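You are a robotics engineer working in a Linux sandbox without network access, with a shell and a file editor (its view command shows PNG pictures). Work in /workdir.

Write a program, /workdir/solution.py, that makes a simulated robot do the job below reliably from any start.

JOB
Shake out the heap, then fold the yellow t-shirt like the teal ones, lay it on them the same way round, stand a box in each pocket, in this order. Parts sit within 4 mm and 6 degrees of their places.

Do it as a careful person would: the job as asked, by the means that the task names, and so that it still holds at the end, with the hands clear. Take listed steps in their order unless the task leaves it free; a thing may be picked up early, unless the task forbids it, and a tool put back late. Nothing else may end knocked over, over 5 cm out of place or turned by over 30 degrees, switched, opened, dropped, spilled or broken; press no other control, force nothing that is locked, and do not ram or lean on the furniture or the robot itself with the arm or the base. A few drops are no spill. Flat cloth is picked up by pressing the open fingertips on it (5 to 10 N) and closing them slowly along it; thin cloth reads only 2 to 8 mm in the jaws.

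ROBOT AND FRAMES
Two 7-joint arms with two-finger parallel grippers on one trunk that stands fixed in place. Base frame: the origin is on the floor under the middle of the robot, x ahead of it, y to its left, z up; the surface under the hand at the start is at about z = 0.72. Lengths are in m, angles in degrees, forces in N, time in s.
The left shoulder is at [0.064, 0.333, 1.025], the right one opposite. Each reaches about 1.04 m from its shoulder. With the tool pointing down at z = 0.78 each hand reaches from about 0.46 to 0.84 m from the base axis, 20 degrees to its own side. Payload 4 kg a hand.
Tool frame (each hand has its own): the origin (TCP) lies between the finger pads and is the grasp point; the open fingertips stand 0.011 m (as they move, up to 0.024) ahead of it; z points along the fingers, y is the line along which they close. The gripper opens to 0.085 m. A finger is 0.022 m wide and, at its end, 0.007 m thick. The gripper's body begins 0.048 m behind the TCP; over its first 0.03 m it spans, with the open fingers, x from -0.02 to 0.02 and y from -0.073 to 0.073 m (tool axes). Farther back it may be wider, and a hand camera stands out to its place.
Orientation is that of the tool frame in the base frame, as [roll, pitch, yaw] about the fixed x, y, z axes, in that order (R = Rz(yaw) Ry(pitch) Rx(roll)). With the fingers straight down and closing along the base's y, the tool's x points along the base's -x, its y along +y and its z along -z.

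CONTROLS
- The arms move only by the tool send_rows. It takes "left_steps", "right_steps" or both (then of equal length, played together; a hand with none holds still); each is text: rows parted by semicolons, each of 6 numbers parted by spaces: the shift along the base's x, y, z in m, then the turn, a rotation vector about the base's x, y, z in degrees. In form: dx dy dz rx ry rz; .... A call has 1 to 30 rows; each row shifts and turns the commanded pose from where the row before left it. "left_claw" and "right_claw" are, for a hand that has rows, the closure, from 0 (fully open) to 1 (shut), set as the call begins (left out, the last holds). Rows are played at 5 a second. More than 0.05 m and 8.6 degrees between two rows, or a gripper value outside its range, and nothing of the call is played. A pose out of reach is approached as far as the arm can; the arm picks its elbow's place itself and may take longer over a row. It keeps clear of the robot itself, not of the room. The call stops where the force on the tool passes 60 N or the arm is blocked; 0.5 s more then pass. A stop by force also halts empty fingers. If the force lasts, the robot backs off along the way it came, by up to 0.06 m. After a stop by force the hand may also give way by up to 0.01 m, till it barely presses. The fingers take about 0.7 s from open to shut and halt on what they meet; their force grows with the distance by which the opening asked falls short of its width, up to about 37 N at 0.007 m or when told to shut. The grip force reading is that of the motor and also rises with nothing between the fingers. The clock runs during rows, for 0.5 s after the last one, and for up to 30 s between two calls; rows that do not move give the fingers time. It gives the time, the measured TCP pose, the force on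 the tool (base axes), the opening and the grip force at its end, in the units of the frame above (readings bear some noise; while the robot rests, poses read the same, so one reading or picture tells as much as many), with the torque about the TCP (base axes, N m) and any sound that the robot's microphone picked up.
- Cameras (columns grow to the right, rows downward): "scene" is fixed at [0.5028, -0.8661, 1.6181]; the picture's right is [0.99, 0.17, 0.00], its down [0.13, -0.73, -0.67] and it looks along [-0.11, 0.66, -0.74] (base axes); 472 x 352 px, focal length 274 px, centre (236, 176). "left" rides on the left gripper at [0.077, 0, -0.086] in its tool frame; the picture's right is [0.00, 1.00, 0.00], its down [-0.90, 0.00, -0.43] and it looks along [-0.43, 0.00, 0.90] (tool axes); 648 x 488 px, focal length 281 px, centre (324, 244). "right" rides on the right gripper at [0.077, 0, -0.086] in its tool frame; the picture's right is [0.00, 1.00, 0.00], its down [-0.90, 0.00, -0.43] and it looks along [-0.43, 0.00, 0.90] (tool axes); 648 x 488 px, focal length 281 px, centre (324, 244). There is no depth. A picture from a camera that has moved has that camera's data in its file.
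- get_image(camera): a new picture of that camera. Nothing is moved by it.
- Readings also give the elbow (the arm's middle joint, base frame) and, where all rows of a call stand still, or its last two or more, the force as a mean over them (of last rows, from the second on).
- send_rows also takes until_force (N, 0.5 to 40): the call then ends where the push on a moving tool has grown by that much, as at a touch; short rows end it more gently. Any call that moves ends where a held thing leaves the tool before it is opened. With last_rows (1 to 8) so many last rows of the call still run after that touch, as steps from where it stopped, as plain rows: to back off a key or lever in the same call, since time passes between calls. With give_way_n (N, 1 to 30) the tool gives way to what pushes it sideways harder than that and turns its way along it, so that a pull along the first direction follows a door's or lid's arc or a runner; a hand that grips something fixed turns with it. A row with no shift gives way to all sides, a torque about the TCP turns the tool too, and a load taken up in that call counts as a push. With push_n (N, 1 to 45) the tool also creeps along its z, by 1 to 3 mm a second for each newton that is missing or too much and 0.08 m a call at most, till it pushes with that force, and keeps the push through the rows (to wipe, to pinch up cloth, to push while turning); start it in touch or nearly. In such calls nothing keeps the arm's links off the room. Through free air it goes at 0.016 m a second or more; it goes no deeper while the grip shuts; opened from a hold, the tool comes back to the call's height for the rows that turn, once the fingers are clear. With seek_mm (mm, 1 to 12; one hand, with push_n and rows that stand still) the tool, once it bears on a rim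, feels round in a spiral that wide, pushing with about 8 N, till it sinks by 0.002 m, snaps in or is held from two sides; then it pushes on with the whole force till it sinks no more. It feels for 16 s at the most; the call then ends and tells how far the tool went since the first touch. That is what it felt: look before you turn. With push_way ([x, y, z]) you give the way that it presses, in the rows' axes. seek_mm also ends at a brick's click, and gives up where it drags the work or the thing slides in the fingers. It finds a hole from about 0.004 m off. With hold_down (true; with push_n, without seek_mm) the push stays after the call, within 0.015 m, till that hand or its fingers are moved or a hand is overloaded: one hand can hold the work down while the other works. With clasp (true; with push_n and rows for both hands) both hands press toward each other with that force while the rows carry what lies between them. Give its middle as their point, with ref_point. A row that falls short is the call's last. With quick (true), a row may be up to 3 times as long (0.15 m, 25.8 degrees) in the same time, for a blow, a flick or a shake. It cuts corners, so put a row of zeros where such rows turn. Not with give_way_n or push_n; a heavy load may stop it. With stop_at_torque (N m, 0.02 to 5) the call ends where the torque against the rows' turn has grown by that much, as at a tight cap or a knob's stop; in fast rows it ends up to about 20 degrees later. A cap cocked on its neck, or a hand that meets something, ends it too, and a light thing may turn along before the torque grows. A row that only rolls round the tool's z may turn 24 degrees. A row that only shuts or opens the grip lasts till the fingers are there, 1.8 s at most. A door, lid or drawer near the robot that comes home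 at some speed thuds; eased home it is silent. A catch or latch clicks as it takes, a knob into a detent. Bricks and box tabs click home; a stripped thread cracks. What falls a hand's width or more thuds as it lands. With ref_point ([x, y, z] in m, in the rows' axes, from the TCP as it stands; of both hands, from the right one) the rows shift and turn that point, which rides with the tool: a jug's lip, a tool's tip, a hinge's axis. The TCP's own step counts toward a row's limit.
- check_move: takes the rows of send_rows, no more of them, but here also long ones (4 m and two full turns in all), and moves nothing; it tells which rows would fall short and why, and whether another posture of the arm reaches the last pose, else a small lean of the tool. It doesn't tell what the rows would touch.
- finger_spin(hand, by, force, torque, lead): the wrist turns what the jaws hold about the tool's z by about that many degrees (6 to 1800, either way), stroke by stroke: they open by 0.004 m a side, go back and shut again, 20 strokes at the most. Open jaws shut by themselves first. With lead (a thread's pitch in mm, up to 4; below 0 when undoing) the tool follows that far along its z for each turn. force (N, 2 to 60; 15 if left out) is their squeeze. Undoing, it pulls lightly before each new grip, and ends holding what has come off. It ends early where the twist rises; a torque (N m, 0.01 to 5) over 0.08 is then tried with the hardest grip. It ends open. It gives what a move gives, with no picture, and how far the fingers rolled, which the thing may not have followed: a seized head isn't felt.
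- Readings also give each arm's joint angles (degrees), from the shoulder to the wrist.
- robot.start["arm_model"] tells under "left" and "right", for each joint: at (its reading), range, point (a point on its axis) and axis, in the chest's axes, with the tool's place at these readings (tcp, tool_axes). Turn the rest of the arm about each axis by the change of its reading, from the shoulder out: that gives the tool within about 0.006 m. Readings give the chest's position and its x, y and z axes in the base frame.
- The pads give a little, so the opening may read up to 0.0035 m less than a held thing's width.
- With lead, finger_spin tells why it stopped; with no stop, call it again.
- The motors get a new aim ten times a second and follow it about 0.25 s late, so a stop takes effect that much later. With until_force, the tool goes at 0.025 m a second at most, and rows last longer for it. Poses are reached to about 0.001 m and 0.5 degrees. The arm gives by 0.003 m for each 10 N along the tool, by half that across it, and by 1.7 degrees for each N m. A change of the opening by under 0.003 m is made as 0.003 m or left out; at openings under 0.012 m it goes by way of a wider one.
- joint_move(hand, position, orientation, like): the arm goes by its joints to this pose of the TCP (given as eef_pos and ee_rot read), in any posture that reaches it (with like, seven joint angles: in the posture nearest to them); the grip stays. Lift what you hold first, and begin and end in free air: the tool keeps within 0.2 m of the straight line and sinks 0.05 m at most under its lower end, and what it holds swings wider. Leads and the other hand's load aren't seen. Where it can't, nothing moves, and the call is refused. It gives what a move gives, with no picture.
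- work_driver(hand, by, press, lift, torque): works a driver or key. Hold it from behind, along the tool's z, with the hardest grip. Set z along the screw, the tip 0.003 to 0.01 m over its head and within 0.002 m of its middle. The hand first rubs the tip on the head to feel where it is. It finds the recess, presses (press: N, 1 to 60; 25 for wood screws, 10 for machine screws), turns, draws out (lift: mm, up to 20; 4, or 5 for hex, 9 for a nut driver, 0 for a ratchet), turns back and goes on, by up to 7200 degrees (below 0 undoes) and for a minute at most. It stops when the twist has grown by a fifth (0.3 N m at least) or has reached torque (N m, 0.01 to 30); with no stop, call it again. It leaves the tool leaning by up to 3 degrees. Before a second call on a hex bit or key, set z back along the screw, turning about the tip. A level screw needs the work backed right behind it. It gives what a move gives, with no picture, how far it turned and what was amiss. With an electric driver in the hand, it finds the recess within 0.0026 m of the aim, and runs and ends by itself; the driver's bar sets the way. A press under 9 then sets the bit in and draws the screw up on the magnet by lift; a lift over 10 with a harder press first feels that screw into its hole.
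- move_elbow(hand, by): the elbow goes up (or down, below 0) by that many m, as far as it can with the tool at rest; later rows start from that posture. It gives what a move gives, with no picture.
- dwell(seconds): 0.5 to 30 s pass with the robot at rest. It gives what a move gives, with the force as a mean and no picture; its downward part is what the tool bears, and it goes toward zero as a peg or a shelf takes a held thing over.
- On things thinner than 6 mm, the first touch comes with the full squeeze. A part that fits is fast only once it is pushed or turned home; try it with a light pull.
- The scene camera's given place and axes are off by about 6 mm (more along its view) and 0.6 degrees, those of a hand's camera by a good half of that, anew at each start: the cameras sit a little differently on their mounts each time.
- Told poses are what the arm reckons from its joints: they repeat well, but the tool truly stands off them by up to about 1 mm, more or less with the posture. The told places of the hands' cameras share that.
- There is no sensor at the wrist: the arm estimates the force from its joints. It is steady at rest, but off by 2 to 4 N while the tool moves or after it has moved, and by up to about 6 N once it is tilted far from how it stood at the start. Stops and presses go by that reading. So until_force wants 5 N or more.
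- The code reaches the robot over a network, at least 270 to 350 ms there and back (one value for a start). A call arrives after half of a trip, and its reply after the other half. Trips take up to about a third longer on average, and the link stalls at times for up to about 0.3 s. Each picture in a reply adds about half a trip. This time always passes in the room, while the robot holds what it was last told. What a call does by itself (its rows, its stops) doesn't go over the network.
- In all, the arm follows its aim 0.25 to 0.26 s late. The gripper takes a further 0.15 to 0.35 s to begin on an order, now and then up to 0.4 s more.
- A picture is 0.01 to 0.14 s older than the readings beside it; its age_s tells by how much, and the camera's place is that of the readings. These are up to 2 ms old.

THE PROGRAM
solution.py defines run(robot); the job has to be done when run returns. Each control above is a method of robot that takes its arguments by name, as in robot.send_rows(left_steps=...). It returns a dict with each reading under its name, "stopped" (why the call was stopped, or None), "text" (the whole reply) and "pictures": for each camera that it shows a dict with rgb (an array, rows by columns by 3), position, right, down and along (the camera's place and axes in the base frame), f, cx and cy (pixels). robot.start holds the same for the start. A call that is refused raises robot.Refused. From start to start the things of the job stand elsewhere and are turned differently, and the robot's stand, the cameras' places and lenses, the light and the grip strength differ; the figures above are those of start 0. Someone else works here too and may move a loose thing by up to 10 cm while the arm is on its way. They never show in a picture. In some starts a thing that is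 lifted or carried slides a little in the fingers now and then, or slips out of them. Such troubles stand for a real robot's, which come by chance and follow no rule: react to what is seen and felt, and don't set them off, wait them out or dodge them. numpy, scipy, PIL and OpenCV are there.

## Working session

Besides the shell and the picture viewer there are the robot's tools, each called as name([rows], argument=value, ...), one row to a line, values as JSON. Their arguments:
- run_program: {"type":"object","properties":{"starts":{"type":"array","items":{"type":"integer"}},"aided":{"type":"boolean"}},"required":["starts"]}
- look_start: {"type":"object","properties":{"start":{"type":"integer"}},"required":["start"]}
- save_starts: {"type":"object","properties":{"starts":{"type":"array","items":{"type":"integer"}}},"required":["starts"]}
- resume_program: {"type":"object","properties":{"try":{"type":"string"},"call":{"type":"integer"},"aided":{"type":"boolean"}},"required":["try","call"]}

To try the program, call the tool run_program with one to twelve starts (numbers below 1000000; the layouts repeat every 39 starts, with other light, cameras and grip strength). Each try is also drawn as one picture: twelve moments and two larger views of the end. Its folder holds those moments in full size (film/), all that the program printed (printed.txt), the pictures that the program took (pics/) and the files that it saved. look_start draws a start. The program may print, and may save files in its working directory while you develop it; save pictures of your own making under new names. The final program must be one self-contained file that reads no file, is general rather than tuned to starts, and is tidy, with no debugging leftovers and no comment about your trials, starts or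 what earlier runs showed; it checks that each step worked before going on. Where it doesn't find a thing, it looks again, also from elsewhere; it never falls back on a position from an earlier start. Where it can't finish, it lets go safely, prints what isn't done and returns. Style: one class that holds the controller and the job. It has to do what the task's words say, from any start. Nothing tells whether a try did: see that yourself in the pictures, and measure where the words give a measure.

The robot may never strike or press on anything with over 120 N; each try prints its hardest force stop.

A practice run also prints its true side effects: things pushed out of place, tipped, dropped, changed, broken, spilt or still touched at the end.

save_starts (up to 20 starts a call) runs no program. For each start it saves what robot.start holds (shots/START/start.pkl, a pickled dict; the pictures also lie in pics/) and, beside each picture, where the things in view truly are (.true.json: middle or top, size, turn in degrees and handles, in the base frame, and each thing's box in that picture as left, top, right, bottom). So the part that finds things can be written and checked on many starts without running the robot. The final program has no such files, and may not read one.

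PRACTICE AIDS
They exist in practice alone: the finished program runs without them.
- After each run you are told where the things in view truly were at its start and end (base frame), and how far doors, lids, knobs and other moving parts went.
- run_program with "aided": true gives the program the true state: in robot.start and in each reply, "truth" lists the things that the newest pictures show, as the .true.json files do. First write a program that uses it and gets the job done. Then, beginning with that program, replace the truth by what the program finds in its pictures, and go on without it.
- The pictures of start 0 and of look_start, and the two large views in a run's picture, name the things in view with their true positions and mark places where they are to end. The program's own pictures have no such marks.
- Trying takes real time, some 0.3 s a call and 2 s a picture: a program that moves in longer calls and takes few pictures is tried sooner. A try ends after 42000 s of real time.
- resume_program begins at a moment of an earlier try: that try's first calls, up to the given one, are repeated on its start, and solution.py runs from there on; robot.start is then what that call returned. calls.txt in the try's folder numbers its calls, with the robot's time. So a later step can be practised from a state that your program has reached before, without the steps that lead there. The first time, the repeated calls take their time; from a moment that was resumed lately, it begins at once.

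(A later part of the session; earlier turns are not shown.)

```bash
cd /workdir; ls runs | tail -20; for s in 65 70 41 66; do echo "=== $s"; cat runs/032_start$s/log.txt | grep -v "press\|pinched\|stretch\|hanging\|calib\|reset\|pic \|peek" | sed 's/| [lr] \[.*//' | cut -c1-200 | head -70; done
```

```text
031_start2
031_start21
031_start24
031_start3
031_start32
031_start4
031_start6
031_start8
032_start41
032_start44
032_start46
032_start48
032_start50
032_start51
032_start52
032_start55
032_start60
032_start65
032_start66
032_start70
=== 65
real 1798858881.0028305
{'turns': 10, 'rounds': 2, 'half': (0.004, 0.022, 0.03, 0.008, 0.012), 'lay': (0.013, 30, 0.008, 0.045)}
#4 t=16 pile [ 0.568 -0.378  0.766] 0.7 0.212 0.174
#26 t=60 state [] area=0.029 up=None 
#36 t=94 state ['drag'] area=0.042 up=None 
#49 t=126 state ['drag', 'ends'] area=0.079 up=False miss=0.012 skew=0.01 cover=0.557 reach=-0.243 0.223
#61 t=161 state ['drag', 'ends', 'hem'] area=0.135 up=False neck=0.0009 miss=0.007 skew=0.01 cover=0.990 reach=-0.192 0.211
#61 t=161 flat lack=0.008 bent=-0.024
#61 t=161 v -0.004 0.420 u+ [160, 159, 162, 163, 163, 201, 216, 206, 163] u- [158, 157, 157, 155, 154, 182, 183, 182, 152]
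#71 t=193 v -0.017 0.413 u+ [78, 83, 85, 86, 87, 88, 88, 88, 88] u- [154, 156, 154, 151, 149, 149, 178, 175, 158]
#81 t=219 v 0.002 0.430 u+ [87, 88, 87, 86, 82, 83, 81, 81, 81] u- [88, 92, 95, 96, 95, 93, 92, 94, 92]
#85 t=236 half 
#89 t=245 v 0.007 0.205 u+ [84, 82, 83, 85] u- [100, 101, 102, 99]
#93 t=256 badge 0.75
#93 t=256 packet [0.412 0.043 0.733] -176 L=0.217 W=0.188 filled=0.92 u=-0.013 d=0.043 room=-0.006
the collar does not lie as it should
#96 t=264 state [] area=0.039 up=None 
#106 t=294 state ['drag'] area=0.050 up=None 
#119 t=332 state ['drag', 'ends'] area=0.062 up=None 
#132 t=368 state ['drag', 'ends', 'ends'] area=0.044 up=None 
#142 t=397 state ['drag', 'ends', 'ends', 'drag'] area=0.043 up=None 
#155 t=435 state ['drag', 'ends', 'ends', 'drag', 'ends'] area=0.057 up=None 
#165 t=464 state ['drag', 'ends', 'ends', 'drag', 'ends', 'drag'] area=0.054 up=None 
#178 t=499 state ['drag', 'ends', 'ends', 'drag', 'ends', 'drag', 'ends'] area=0.085 up=False miss=0.007 skew=0.01 cover=0.619 reach=-0.236 0.254
#190 t=536 state ['drag', 'ends', 'ends', 'drag', 'ends', 'drag', 'ends', 'hem'] area=0.132 up=True neck=0.0015 miss=0.002 skew=0.02 cover=0.968 reach=-0.197 0.195
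#200 t=569 state ['drag', 'ends', 'ends', 'drag', 'ends', 'drag', 'ends', 'hem', 'drag'] area=0.051 up=None 
FAILED the shirt would not lie flat
real 1798864431.9168901
#216 t=608 pockets [ 0.0004 -0.      0.0005 -0.0055] 0.92
box [ 0.317 -0.546  0.754] tilt 8 share 0.87 err [ 1.3  0.8 -0.9] yaw 0 truetilt 9 cost 3 0 0.048 [313, -546, 780, -139, 5, -7] [348, -299, 780, 180, 0, 0]
#233 t=633 hover [-0.1 -0.2 -0.7] 1.00 
#239 t=642 held [-4.3  0.   5. ] [-1.  5.  0.] 0.80 err [-3.  -0.4  5.4] tilt 14/10 
#242 t=648 held [ 0.4 -0.5 -1. ] [-1. -0. -0.] 0.77 err [-2.  -0.8  4.2] tilt 1/5 
#242 t=648 rim [-0.2  0.  -0.3 -7.5] 0.86 
#245 t=654 held [-0.6  0.1 -1. ] [ 1. -4. -0.] 0.62 err [-2.4 -0.4  4.9] tilt 4/7 
#245 t=654 above 0.0004 off 0.0018 turn 4 0.62 
#252 t=672 pockets [-0.0001  0.      0.0003 -0.0321] 0.94
#252 t=672 sits 0 [1.3] 0.7 1.00
box [ 0.443 -0.633  0.755] tilt 9 share 0.97 err [ 1.6  0.3 -1.2] yaw 0 truetilt 11 cost 5 1 0.048 [442, -637, 780, -157, -9, -4] [405, -339, 780, 180, 0, 0]
#269 t=699 hover [-0.3  0.4 -0. ] 1.00 
#275 t=707 held [-2.5 -0.2  3.4] [-0.  3. -0.] 0.80 err [-1.5 -0.3  5.4] tilt 12/10 
#278 t=713 held [ 0.6 -0.6 -0.9] [ 0. -1.  1.] 0.80 err [-1.4 -0.7  3.7] tilt 1/4 
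#278 t=713 rim [-0.  -0.1 -0.6 23.3] 0.89 
#281 t=720 held [0.2 0.  0.2] [-0. -3.  1.] 0.62 err [-1.  -0.5  3.9] tilt 3/3 
#281 t=720 above -0.0007 off 0.0017 turn 3 0.62 
#287 t=730 pockets [ 0.0008  0.0001 -0.0001  0.0144] 0.92
#287 t=730 sits 0 [0.7] 0.5 0.97
#287 t=730 sits 1 [1.4] 1.4 1.00
box [ 0.507 -0.574  0.756] tilt 0 share 0.96 err [ 0.8  0.5 -0.7] yaw 0 truetilt 0 cost 6 2 0.048 [507, -574, 782, -178, 0, 1] [349, -379, 780, 180, 0, 0]
#304 t=757 hover [ 0.3  0.2 -0.3] 1.00 
#310 t=766 held [-2.7 -0.5  4.7] [-0.  4. -0.] 0.80 err [-1.7 -0.4  4.1] tilt 4/0 
#313 t=772 held [ 0.1  0.2 -0.4] [ 0. -0. -0.] 0.80 err [-1.9 -0.7  4.7] tilt 1/4 
#313 t=772 rim [ -0.2  -0.4  -0.8 107.5] 0.69 
#316 t=778 held [-0.1 -0.5 -1.3] [ 0. -1.  0.] 0.67 err [-1.3 -0.7  3.8] tilt 1/4 
#316 t=778 above 0.0008 off 0.0014 turn 1 0.67 
#323 t=792 pockets [ 0.0001 -0.     -0.      0.0155] 0.90
#323 t=792 sits 0 [1.0] 0.7 1.00
#323 t=792 sits 1 [1.4] 0.3 1.00
#323 t=792 sits 2 [0.7] 0.4 0.94
box [ 0.574 -0.637  0.755] tilt 10 share 0.92 err [ 0.7  0.7 -0.4] yaw 0 truetilt 10 cost 10 3 0.048 [574, -642, 780, 174, -10, 2] [406, -419, 780, 180, 0, 0]
#340 t=817 hover [ 0.2 -0.4 -0.6] 1.00 
#346 t=825 held [-2.6 -0.6  3.9] [-1.  5. -0.] 0.80 err [-1.6 -1.   4.7] tilt 10/10 
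#349 t=832 held [0.4 0.3 0.1] [-0. -1.  1.] 0.77 err [-0.9 -0.4  4.4] tilt 1/4 
#349 t=832 rim [  0.   -0.1  -0.6 -17.3] 0.89 
#352 t=838 held [-1.1 -0.7 -0.7] [ 0. -5.  1.] 0.57 err [-2.3 -1.2  3.2] tilt 5/3 
#352 t=838 above -0.0000 off 0.0019 turn 5 0.57 
#358 t=848 pockets [-0.     -0.0001 -0.0003 -0.0109] 0.89
#358 t=848 sits 0 [0.6] 0.7 1.00
#358 t=848 sits 1 [1.3] 0.1 1.00
#358 t=848 sits 2 [1.0] 0.8 0.97
=== 70
real 1798858903.8081098
{'turns': 10, 'rounds': 2, 'half': (0.008, 0.022, 0.03, 0.008, 0), 'lay': (0.013, 30, 0.008, 0.045)}
#4 t=16 pile [ 0.469 -0.374  0.766] 1.0 0.211 0.174
#27 t=68 state [] area=0.028 up=None 
#37 t=98 state ['drag'] area=0.049 up=None 
#50 t=135 state ['drag', 'ends'] area=0.116 up=False neck=0.0016 miss=0.010 skew=0.01 cover=0.855 reach=-0.254 0.238
#62 t=170 state ['drag', 'ends', 'hem'] area=0.136 up=False neck=0.0015 miss=0.006 skew=0.02 cover=0.995 reach=-0.202 0.200
#62 t=170 flat lack=0.005 bent=-0.010
#62 t=170 v -0.003 0.423 u+ [155, 158, 160, 162, 162, 176, 203, 198, 167] u- [160, 155, 157, 158, 160, 168, 191, 197, 165]
#72 t=200 v -0.013 0.420 u+ [76, 81, 84, 85, 88, 89, 88, 89, 90] u- [160, 159, 153, 153, 151, 150, 179, 190, 170]
#82 t=227 v -0.004 0.431 u+ [77, 78, 80, 80, 80, 81, 79, 79, 79] u- [101, 101, 99, 96, 96, 93, 93, 95, 94]
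#86 t=241 half 
#90 t=248 v -0.002 0.210 u+ [85, 85, 85, 83, 84] u- [93, 103, 99, 94, 91]
#90 t=248 badge 0.73
#90 t=248 packet [0.361 0.042 0.733] -175 L=0.212 W=0.189 filled=0.92 u=-0.012 d=0.039 room=-0.001
#92 t=255 spin [-2.2, 1.4, 10.0]
#96 t=265 badge 0.72
#96 t=265 packet [ 0.382 -0.001  0.733] -2 L=0.209 W=0.181 filled=0.94 u=-0.010 d=0.035 room=0.008
#98 t=267 pile [ 0.467 -0.377  0.766] 1.1 0.213 0.176
#104 t=288 laid 
#109 t=297 on pile [  9. -10.   2.  -2.]
#112 t=312 badge 0.70
#112 t=312 packet [ 0.477 -0.375  0.779] 1 L=0.221 W=0.184 filled=0.93 u=-0.010 d=0.039 room=0.006
forced redo
#117 t=321 state [] area=0.047 up=None 
#129 t=362 state ['drag'] area=0.041 up=None 
#142 t=401 state ['drag', 'ends'] area=0.049 up=None 
#152 t=433 state ['drag', 'ends', 'drag'] area=0.047 up=None 
#165 t=471 state ['drag', 'ends', 'drag', 'ends'] area=0.078 up=None 
#178 t=507 state ['drag', 'ends', 'drag', 'ends', 'ends'] area=0.084 up=False miss=0.007 skew=0.04 cover=0.585 reach=-0.231 0.205
the cloth slipped from the fingers
#191 t=547 state ['drag', 'ends', 'drag', 'ends', 'ends', 'hem', 'failed'] area=0.024 up=None 
#201 t=578 state ['drag', 'ends', 'drag', 'ends', 'ends', 'hem', 'failed', 'drag'] area=0.047 up=None 
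#214 t=615 state ['drag', 'ends', 'drag', 'ends', 'ends', 'hem', 'failed', 'drag', 'ends'] area=0.073 up=None 
#227 t=647 state ['drag', 'ends', 'drag', 'ends', 'ends', 'hem', 'failed', 'drag', 'ends', 'ends'] area=0.093 up=False miss=0.009 skew=0.01 cover=0.686 reach=-0.240 0.228
FAILED the shirt would not lie flat
real 1798864919.6796675
  #242 !! ['right hand out of reach, approached as far as the arm can']  [-38, 13, -18, 87, 4, 80, -4] [39, 2, -1, 145, 29, 42, -104]
#244 t=706 pockets [ 0.      0.0002 -0.0002 -0.0655] 0.93
box [ 0.238 -0.557  0.755] tilt 0 share 0.96 err [ 0.8  0.6 -1.6] yaw 0 truetilt 0 cost 9 1 0.048 [238, -556, 781, -96, -1, 6] [306, -339, 779, -180, 0, 6]
#261 t=734 hover [0.1 0.4 0.1] 1.00 
#267 t=742 held [-1.7  0.   2.9] [-0.  3.  0.] 0.90 err [-1.2 -0.   3.1] tilt 3/0 
#270 t=748 held [-0.5 -0.8 -0.8] [-0. -0. -0.] 0.77 err [-0.8 -0.8  2.4] tilt 0/3 
#270 t=748 rim [ 0.2 -0.3  0.3 11.2] 0.76 
#273 t=755 held [ 0.2  0.4 -0.7] [ 0. -0. -0.] 0.71 err [-0.8 -1.3  2.4] tilt 0/3 
#273 t=755 above 0.0002 off 0.0010 turn 1 0.71 
  #278 !! ['right hand out of reach, approached as far as the arm can']  [-38, 13, -18, 87, 4, 80, -4] [15, 6, -29, 145, 35, 45, -108]
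#280 t=778 pockets [ 0.0003 -0.0002  0.0001  0.015 ] 0.89
#280 t=778 sits 1 [1.7] 0.5 1.00
box [ 0.346 -0.545  0.755] tilt 0 share 0.92 err [ 0.2  0.7 -1.7] yaw 0 truetilt 0 cost 11 0 0.048 [347, -549, 781, 111, 0, 18] [251, -299, 778, -180, 0, 18]
#298 t=822 hover [ 0.  -0.1  0.1] 1.00 
#304 t=831 held [-1.9 -0.4  2.4] [-1.  2. -0.] 0.77 err [-0.8 -1.   2.6] tilt 3/1 
#307 t=837 held [ 0.5 -0.7 -1.1] [ 0.  1. -0.] 0.73 err [-0.2 -0.8  2.2] tilt 1/2 
#307 t=837 rim [-0.1 -0.   0.1 41.9] 0.79 
#310 t=843 held [-0.5  0.1 -0.7] [-0. -0.  0.] 0.62 err [-0.9 -0.6  2.7] tilt 0/3 
#310 t=843 above 0.0009 off 0.0009 turn 0 0.62 
  #315 !! ['right hand out of reach, approached as far as the arm can']  [-38, 13, -18, 87, 4, 80, -4] [-13, 4, -46, 145, 36, 38, -122]
#317 t=866 pockets [-0.0001 -0.0002  0.0002  0.0203] 0.90
#317 t=866 sits 0 [1.0] 0.1 1.00
#317 t=866 sits 1 [2.5] 0.9 1.00
box [ 0.418 -0.62   0.756] tilt 1 share 0.92 err [ 1.5  0.7 -1.5] yaw 0 truetilt 0 cost 13 3 0.048 [417, -620, 781, 109, -1, 0] [305, -419, 779, -180, 0, 0]
#334 t=896 hover [-0.3 -0.4  0.8] 1.00 
#340 t=904 held [-2.4 -0.3  2. ] [-1.  3.  0.] 0.87 err [-2.3 -1.3  3.6] tilt 3/1 
#343 t=910 held [ 1.4 -0.6 -1.1] [-1. -1. -0.] 0.80 err [-0.8 -0.4  3.2] tilt 1/3 
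#343 t=910 rim [ 0.4 -0.2 -0.2 -7.1] 0.84 
#346 t=917 held [-1.  -0.2 -0.1] [ 1. -2.  0.] 0.67 err [-1.  -1.6  3. ] tilt 2/3 
#346 t=917 above 0.0007 off 0.0002 turn 2 0.67 
  #351 !! ['right hand out of reach, approached as far as the arm can']  [-38, 13, -17, 87, 4, 80, -4] [19, 3, -21, 145, 29, 46, -105]
#353 t=936 pockets [-0.     -0.0001 -0.0003 -0.0054] 0.90
#353 t=936 sits 0 [0.7] 0.5 0.97
=== 41
real 1798858879.8345387
{'turns': 10, 'rounds': 2, 'half': (0.008, 0.022, 0.03, 0.008, 0), 'lay': (0.013, 30, 0.008, 0.025)}
#4 t=18 pile [ 0.521 -0.084  0.766] 0.1 0.211 0.188
#26 t=69 state [] area=0.028 up=None 
#36 t=104 state ['drag'] area=0.052 up=None 
#49 t=142 state ['drag', 'ends'] area=0.103 up=False neck=0.0009 miss=0.009 skew=0.01 cover=0.767 reach=-0.253 0.246
#61 t=180 state ['drag', 'ends', 'hem'] area=0.132 up=False neck=0.0009 miss=0.002 skew=0.01 cover=0.976 reach=-0.221 0.194
#61 t=180 flat lack=0.017 bent=-0.047
#61 t=180 v -0.010 0.417 u+ [154, 156, 162, 162, 162, 177, 208, 196, 163] u- [155, 153, 146, 151, 153, 178, 207, 197, 147]
#71 t=213 v -0.032 0.401 u+ [72, 74, 74, 74, 74, 72, 69, 71, 71] u- [163, 161, 157, 157, 155, 154, 211, 205, 176]
#82 t=250 v -0.011 0.425 u+ [79, 83, 86, 89, 89, 90, 90, 93, 93, 93] u- [87, 93, 93, 90, 88, 85, 83, 86, 82, 67]
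#86 t=266 half 
#90 t=273 v -0.004 0.217 u+ [93, 91, 86, 77, 68] u- [98, 105, 108, 112, 113]
#90 t=273 badge 0.71
#90 t=273 packet [0.392 0.275 0.733] 174 L=0.211 W=0.195 filled=0.93 u=-0.014 d=0.041 room=0.003
#92 t=279 spin [1.7, 1.2, 2.5]
#96 t=290 badge 0.74
#96 t=290 packet [0.433 0.241 0.733] 3 L=0.208 W=0.191 filled=0.95 u=-0.011 d=0.036 room=0.006
#98 t=292 pile [ 0.515 -0.077  0.766] 0.8 0.213 0.176
#104 t=313 laid 
#109 t=322 on pile [ 29. -35.  28.  -1.]
#112 t=336 badge 0.70
#112 t=336 packet [ 0.553 -0.057  0.779] -12 L=0.210 W=0.198 filled=0.86 u=-0.004 d=0.047 room=-0.011
the folded shirt is not square and of the pile's size
#117 t=346 state [] area=0.044 up=None 
#129 t=385 state ['drag'] area=0.039 up=None 
#142 t=422 state ['drag', 'ends'] area=0.040 up=None 
#152 t=450 state ['drag', 'ends', 'drag'] area=0.050 up=None 
#165 t=489 state ['drag', 'ends', 'drag', 'ends'] area=0.083 up=None 
#178 t=525 state ['drag', 'ends', 'drag', 'ends', 'ends'] area=0.087 up=False miss=0.005 skew=0.01 cover=0.618 reach=-0.239 0.225
#190 t=562 state ['drag', 'ends', 'drag', 'ends', 'ends', 'hem'] area=0.133 up=True neck=0.0010 miss=0.008 skew=0.01 cover=0.975 reach=-0.197 0.200
#200 t=594 state ['drag', 'ends', 'drag', 'ends', 'ends', 'hem', 'drag'] area=0.047 up=None 
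#213 t=633 state ['drag', 'ends', 'drag', 'ends', 'ends', 'hem', 'drag', 'ends'] area=0.052 up=None 
#223 t=664 state ['drag', 'ends', 'drag', 'ends', 'ends', 'hem', 'drag', 'ends', 'drag'] area=0.056 up=None 
FAILED the shirt would not lie flat
real 1798864965.2841182
#239 t=708 pockets [ 0.0002 -0.0003 -0.     -0.038 ] 0.88
  #252 !! ['right hand out of reach, approached as far as the arm can']  [-57, 34, -18, 56, 10, 92, -6] [-79, 21, -104, 145, 49, 38, -24]
box [ 0.315 -0.285  0.757] tilt 1 share 0.93 err [-0.9  0.3  0. ] yaw 0 truetilt 0 cost 2 0 0.048 [315, -284, 783, -175, 1, 1] [297, 0, 778, 180, 0, 0]
#257 t=757 hover [ 0.8  0.5 -2.3] 1.00 
#263 t=766 held [-1.4 -0.9  3.6] [1. 3. 0.] 0.73 err [-1.4 -1.   4.1] tilt 3/0 
#266 t=772 held [ 0.2 -0.1 -1. ] [ 0. -1.  0.] 0.73 err [-1.1  0.   3.1] tilt 1/3 
#266 t=772 rim [ 0.1  0.1  0.1 32.3] 0.77 
#269 t=779 held [-0.2 -0.2 -0.1] [-0. -2.  0.] 0.67 err [-1.7 -0.6  3.7] tilt 2/2 
#269 t=779 above 0.0005 off 0.0007 turn 2 0.67 
#275 t=789 pockets [ 0.0004  0.0002  0.     -0.0607] 0.88
#275 t=789 sits 0 [0.7] 0.3 1.00
box [ 0.409 -0.278  0.757] tilt 0 share 0.96 err [ 0.1  0.4 -0.5] yaw 0 truetilt 0 cost 4 1 0.048 [409, -277, 783, 176, 0, 0] [355, -40, 778, 180, 0, 0]
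#292 t=826 hover [ 0.1  0.1 -1.3] 1.00 
#298 t=835 held [-1.3 -0.9  4.2] [0. 2. 1.] 0.77 err [-1.3 -0.9  3.9] tilt 2/0 
#301 t=841 held [ 0.2 -0.1 -0.5] [-0. -0.  0.] 0.73 err [-1.4 -0.7  4.3] tilt 0/2 
#301 t=841 rim [-0.1  0.3  0.1 50.3] 0.82 
#304 t=848 held [ 0.   0.3 -0.8] [ 1. -1.  0.] 0.67 err [-1.3 -0.3  4. ] tilt 1/2 
#304 t=848 above 0.0001 off 0.0011 turn 1 0.67 
#310 t=857 pockets [ 0.      0.     -0.0002  0.0108] 0.85
#310 t=857 sits 0 [0.5] 0.2 0.97
#310 t=857 sits 1 [2.7] 0.6 0.94
box [ 0.541 -0.285  0.756] tilt 1 share 0.96 err [ 0.   0.7 -1.1] yaw 0 truetilt 0 cost 7 2 0.048 [541, -285, 782, 174, 1, 1] [297, -80, 778, 180, 0, 0]
#328 t=897 hover [ 0.1  0.3 -0.9] 0.90 
#334 t=906 held [-2.1 -1.   3.8] [1. 2. 0.] 0.63 err [-1.9 -0.9  5.4] tilt 2/0 
#337 t=912 held [ 1.  -0.1 -2. ] [ 0.  0. -0.] 0.73 err [-1.2  0.   3.3] tilt 0/2 
#337 t=912 rim [  0.2   0.    0.4 128.3] 0.64 
#340 t=919 held [-0.4 -0.5 -0. ] [-0. -1. -0.] 0.71 err [-1.5  0.   3.6] tilt 1/2 
#340 t=919 above 0.0004 off 0.0006 turn 1 0.71 
#346 t=928 pockets [ 0.0002 -0.0001 -0.0003  0.0286] 0.89
#346 t=928 sits 0 [0.5] 0.3 1.00
#346 t=928 sits 1 [2.6] 3.8 1.00
#346 t=928 sits 2 [1.0] 0.5 1.00
box [ 0.475 -0.281  0.756] tilt 0 share 0.96 err [ 0.2  0.7 -1.2] yaw 0 truetilt 0 cost 10 3 0.048 [475, -281, 782, 178, 0, 1] [354, -120, 778, 180, 0, 0]
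#365 t=970 hover [ 0.3  0.2 -0.6] 1.00 
=== 66
real 1798858881.0835598
{'turns': 10, 'rounds': 2, 'half': (0.008, 0.022, 0.03, 0.008, 0), 'lay': (0.013, 30, 0.008, 0.045)}
#4 t=17 pile [ 0.564 -0.274  0.766] 1.0 0.213 0.178
#26 t=72 state [] area=0.029 up=None 
#36 t=102 state ['drag'] area=0.058 up=None 
#49 t=140 state ['drag', 'ends'] area=0.078 up=None 
#62 t=174 state ['drag', 'ends', 'ends'] area=0.093 up=False miss=0.004 skew=0.03 cover=0.655 reach=-0.241 0.229
#74 t=209 state ['drag', 'ends', 'ends', 'hem'] area=0.135 up=False neck=0.0011 miss=0.001 skew=0.02 cover=0.992 reach=-0.185 0.211
#74 t=209 flat lack=0.005 bent=0.023
#74 t=209 v -0.005 0.424 u+ [157, 155, 155, 155, 155, 160, 203, 193, 172] u- [165, 157, 160, 162, 162, 190, 188, 191, 167]
#84 t=235 v -0.018 0.418 u+ [84, 89, 93, 97, 97, 98, 97, 97, 96, 92] u- [156, 149, 151, 153, 153, 181, 182, 185, 163, 74]
#94 t=261 v -0.004 0.443 u+ [84, 87, 88, 89, 88, 86, 84, 83, 83, 81] u- [94, 95, 96, 96, 95, 94, 91, 85, 78, 68]
#102 t=280 half 
#106 t=288 v -0.006 0.217 u+ [76, 80, 79, 78, 74] u- [108, 108, 109, 108, 112]
#106 t=288 badge 0.70
#106 t=288 packet [0.42  0.127 0.733] -175 L=0.220 W=0.191 filled=0.92 u=0.001 d=0.047 room=0.006
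#108 t=295 spin [-0.7, 1.1, 9.4]
#112 t=305 badge 0.71
#112 t=305 packet [0.447 0.056 0.733] -4 L=0.221 W=0.185 filled=0.94 u=0.000 d=0.045 room=0.007
#114 t=307 pile [ 0.565 -0.278  0.766] 0.8 0.214 0.177
#120 t=329 laid 
#125 t=338 on pile [ 5.  6. 11.  2.]
#128 t=350 badge 0.64
#128 t=350 packet [ 0.566 -0.275  0.779] -1 L=0.233 W=0.196 filled=0.86 u=-0.004 d=0.065 room=-0.004
the folded shirt is not square and of the pile's size
#133 t=360 state [] area=0.048 up=None 
#145 t=401 state ['drag'] area=0.033 up=None 
#158 t=435 state ['drag', 'ends'] area=0.033 up=None 
#168 t=467 state ['drag', 'ends', 'drag'] area=0.049 up=None 
#181 t=500 state ['drag', 'ends', 'drag', 'ends'] area=0.055 up=None 
#191 t=527 state ['drag', 'ends', 'drag', 'ends', 'drag'] area=0.048 up=None 
#204 t=565 state ['drag', 'ends', 'drag', 'ends', 'drag', 'ends'] area=0.070 up=None 
#217 t=602 state ['drag', 'ends', 'drag', 'ends', 'drag', 'ends', 'ends'] area=0.081 up=False miss=0.009 skew=0.12 cover=0.583 reach=-0.230 0.202
#229 t=634 state ['drag', 'ends', 'drag', 'ends', 'drag', 'ends', 'ends', 'hem'] area=0.136 up=False neck=0.0015 miss=0.004 skew=0.04 cover=0.977 reach=-0.197 0.213
#229 t=634 flat lack=0.013 bent=0.025
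#229 t=634 v -0.014 0.424 u+ [162, 158, 157, 156, 155, 155, 192, 204, 182, 98] u- [161, 161, 162, 163, 165, 184, 201, 202, 164, 73]
#239 t=660 v -0.017 0.420 u+ [84, 88, 91, 92, 93, 93, 94, 96, 95, 89] u- [153, 153, 154, 156, 157, 195, 198, 197, 149, 65]
#249 t=692 v -0.021 0.426 u+ [88, 90, 90, 90, 88, 85, 85, 85, 84, 80] u- [85, 87, 92, 93, 90, 90, 89, 87, 87, 85]
#253 t=706 half 
#257 t=713 v -0.008 0.207 u+ [90, 92, 93, 90, 85] u- [89, 92, 94, 94, 89]
#257 t=713 badge 0.68
#257 t=713 packet [0.406 0.161 0.733] -176 L=0.214 W=0.189 filled=0.93 u=0.006 d=0.042 room=0.004
#259 t=720 spin [-0.7, 1.5, 11.8]
#263 t=730 badge 0.33
the shirt's front does not lie smooth on top
FAILED the shirt could not be folded and laid neatly
real 1798864920.7363727
#269 t=743 pockets [-0.0004 -0.0002 -0.0011 -0.0992] 0.83
box [ 0.372 -0.513  0.757] tilt 0 share 0.97 err [-0.6  0.9 -0.2] yaw 0 truetilt 0 cost 3 0 0.048 [373, -513, 783, 112, 1, 0] [346, -200, 780, -180, 0, 0]
#287 t=780 hover [ 0.1 -0.2  0.6] 1.00 
#293 t=788 held [-1.3 -0.7  1.3] [ 0.  2. -0.] 0.90 err [-2.5 -0.8  1.7] tilt 2/0 
#296 t=793 held [ 1.4 -0.5 -0.8] [ 0. -1. -0.] 0.77 err [-1.5 -0.4  1. ] tilt 0/2 
#296 t=793 rim [ 0.5  0.3  1.6 37.8] 0.77 
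#299 t=800 held [-0.5  0.4  0.8] [ 0. -1.  0.] 0.71 err [-0.8 -1.1  1.4] tilt 1/3 
#299 t=800 above -0.0002 off 0.0009 turn 1 0.71 
#305 t=810 pockets [ 0.0001  0.0001  0.0004 -0.0656] 0.86
#305 t=810 sits 0 [2.5] 0.3 1.00
box [ 0.446 -0.506  0.757] tilt 2 share 0.92 err [-0.9  0.7  0.1] yaw 0 truetilt 0 cost 4 1 0.048 [447, -505, 783, 159, 3, 1] [404, -240, 780, -180, 0, 0]
#323 t=846 hover [0.4 0.4 0.3] 0.97 
#329 t=854 held [-2.3 -1.5  2.9] [ 1.  3. -1.] 0.77 err [-2.1 -1.3  1.9] tilt 2/1 
#332 t=860 held [ 0.5 -0.4 -0.4] [ 0. -1.  1.] 0.70 err [-1.9 -0.8  0.9] tilt 1/2 
#332 t=860 rim [0.000e+00 1.000e-01 1.000e+00 1.133e+02] 0.76 
#335 t=867 held [-0.8 -0.2 -1. ] [-0. -2.  1.] 0.67 err [-2.2 -0.8  0.9] tilt 2/2 
#335 t=867 above 0.0003 off 0.0011 turn 2 0.67 
#341 t=876 pockets [-0.0004 -0.0002  0.0001  0.0111] 0.84
#341 t=876 sits 0 [2.1] 0.3 1.00
#341 t=876 sits 1 [1.4] 2.2 1.00
box [ 0.562 -0.57   0.754] tilt 13 share 0.92 err [-1.2  0.1 -0.1] yaw 0 truetilt 14 cost 10 2 0.048 [562, -576, 779, 88, 0, 13] [346, -280, 780, -180, 0, 0]
#358 t=905 hover [ 0.6 -1.3  2.9] 0.73 
#364 t=912 held [-4.1 -0.8  1.2] [ 0.  1. -0.] 0.70 err [-1.7 -0.5  0.7] tilt 12/14 
```

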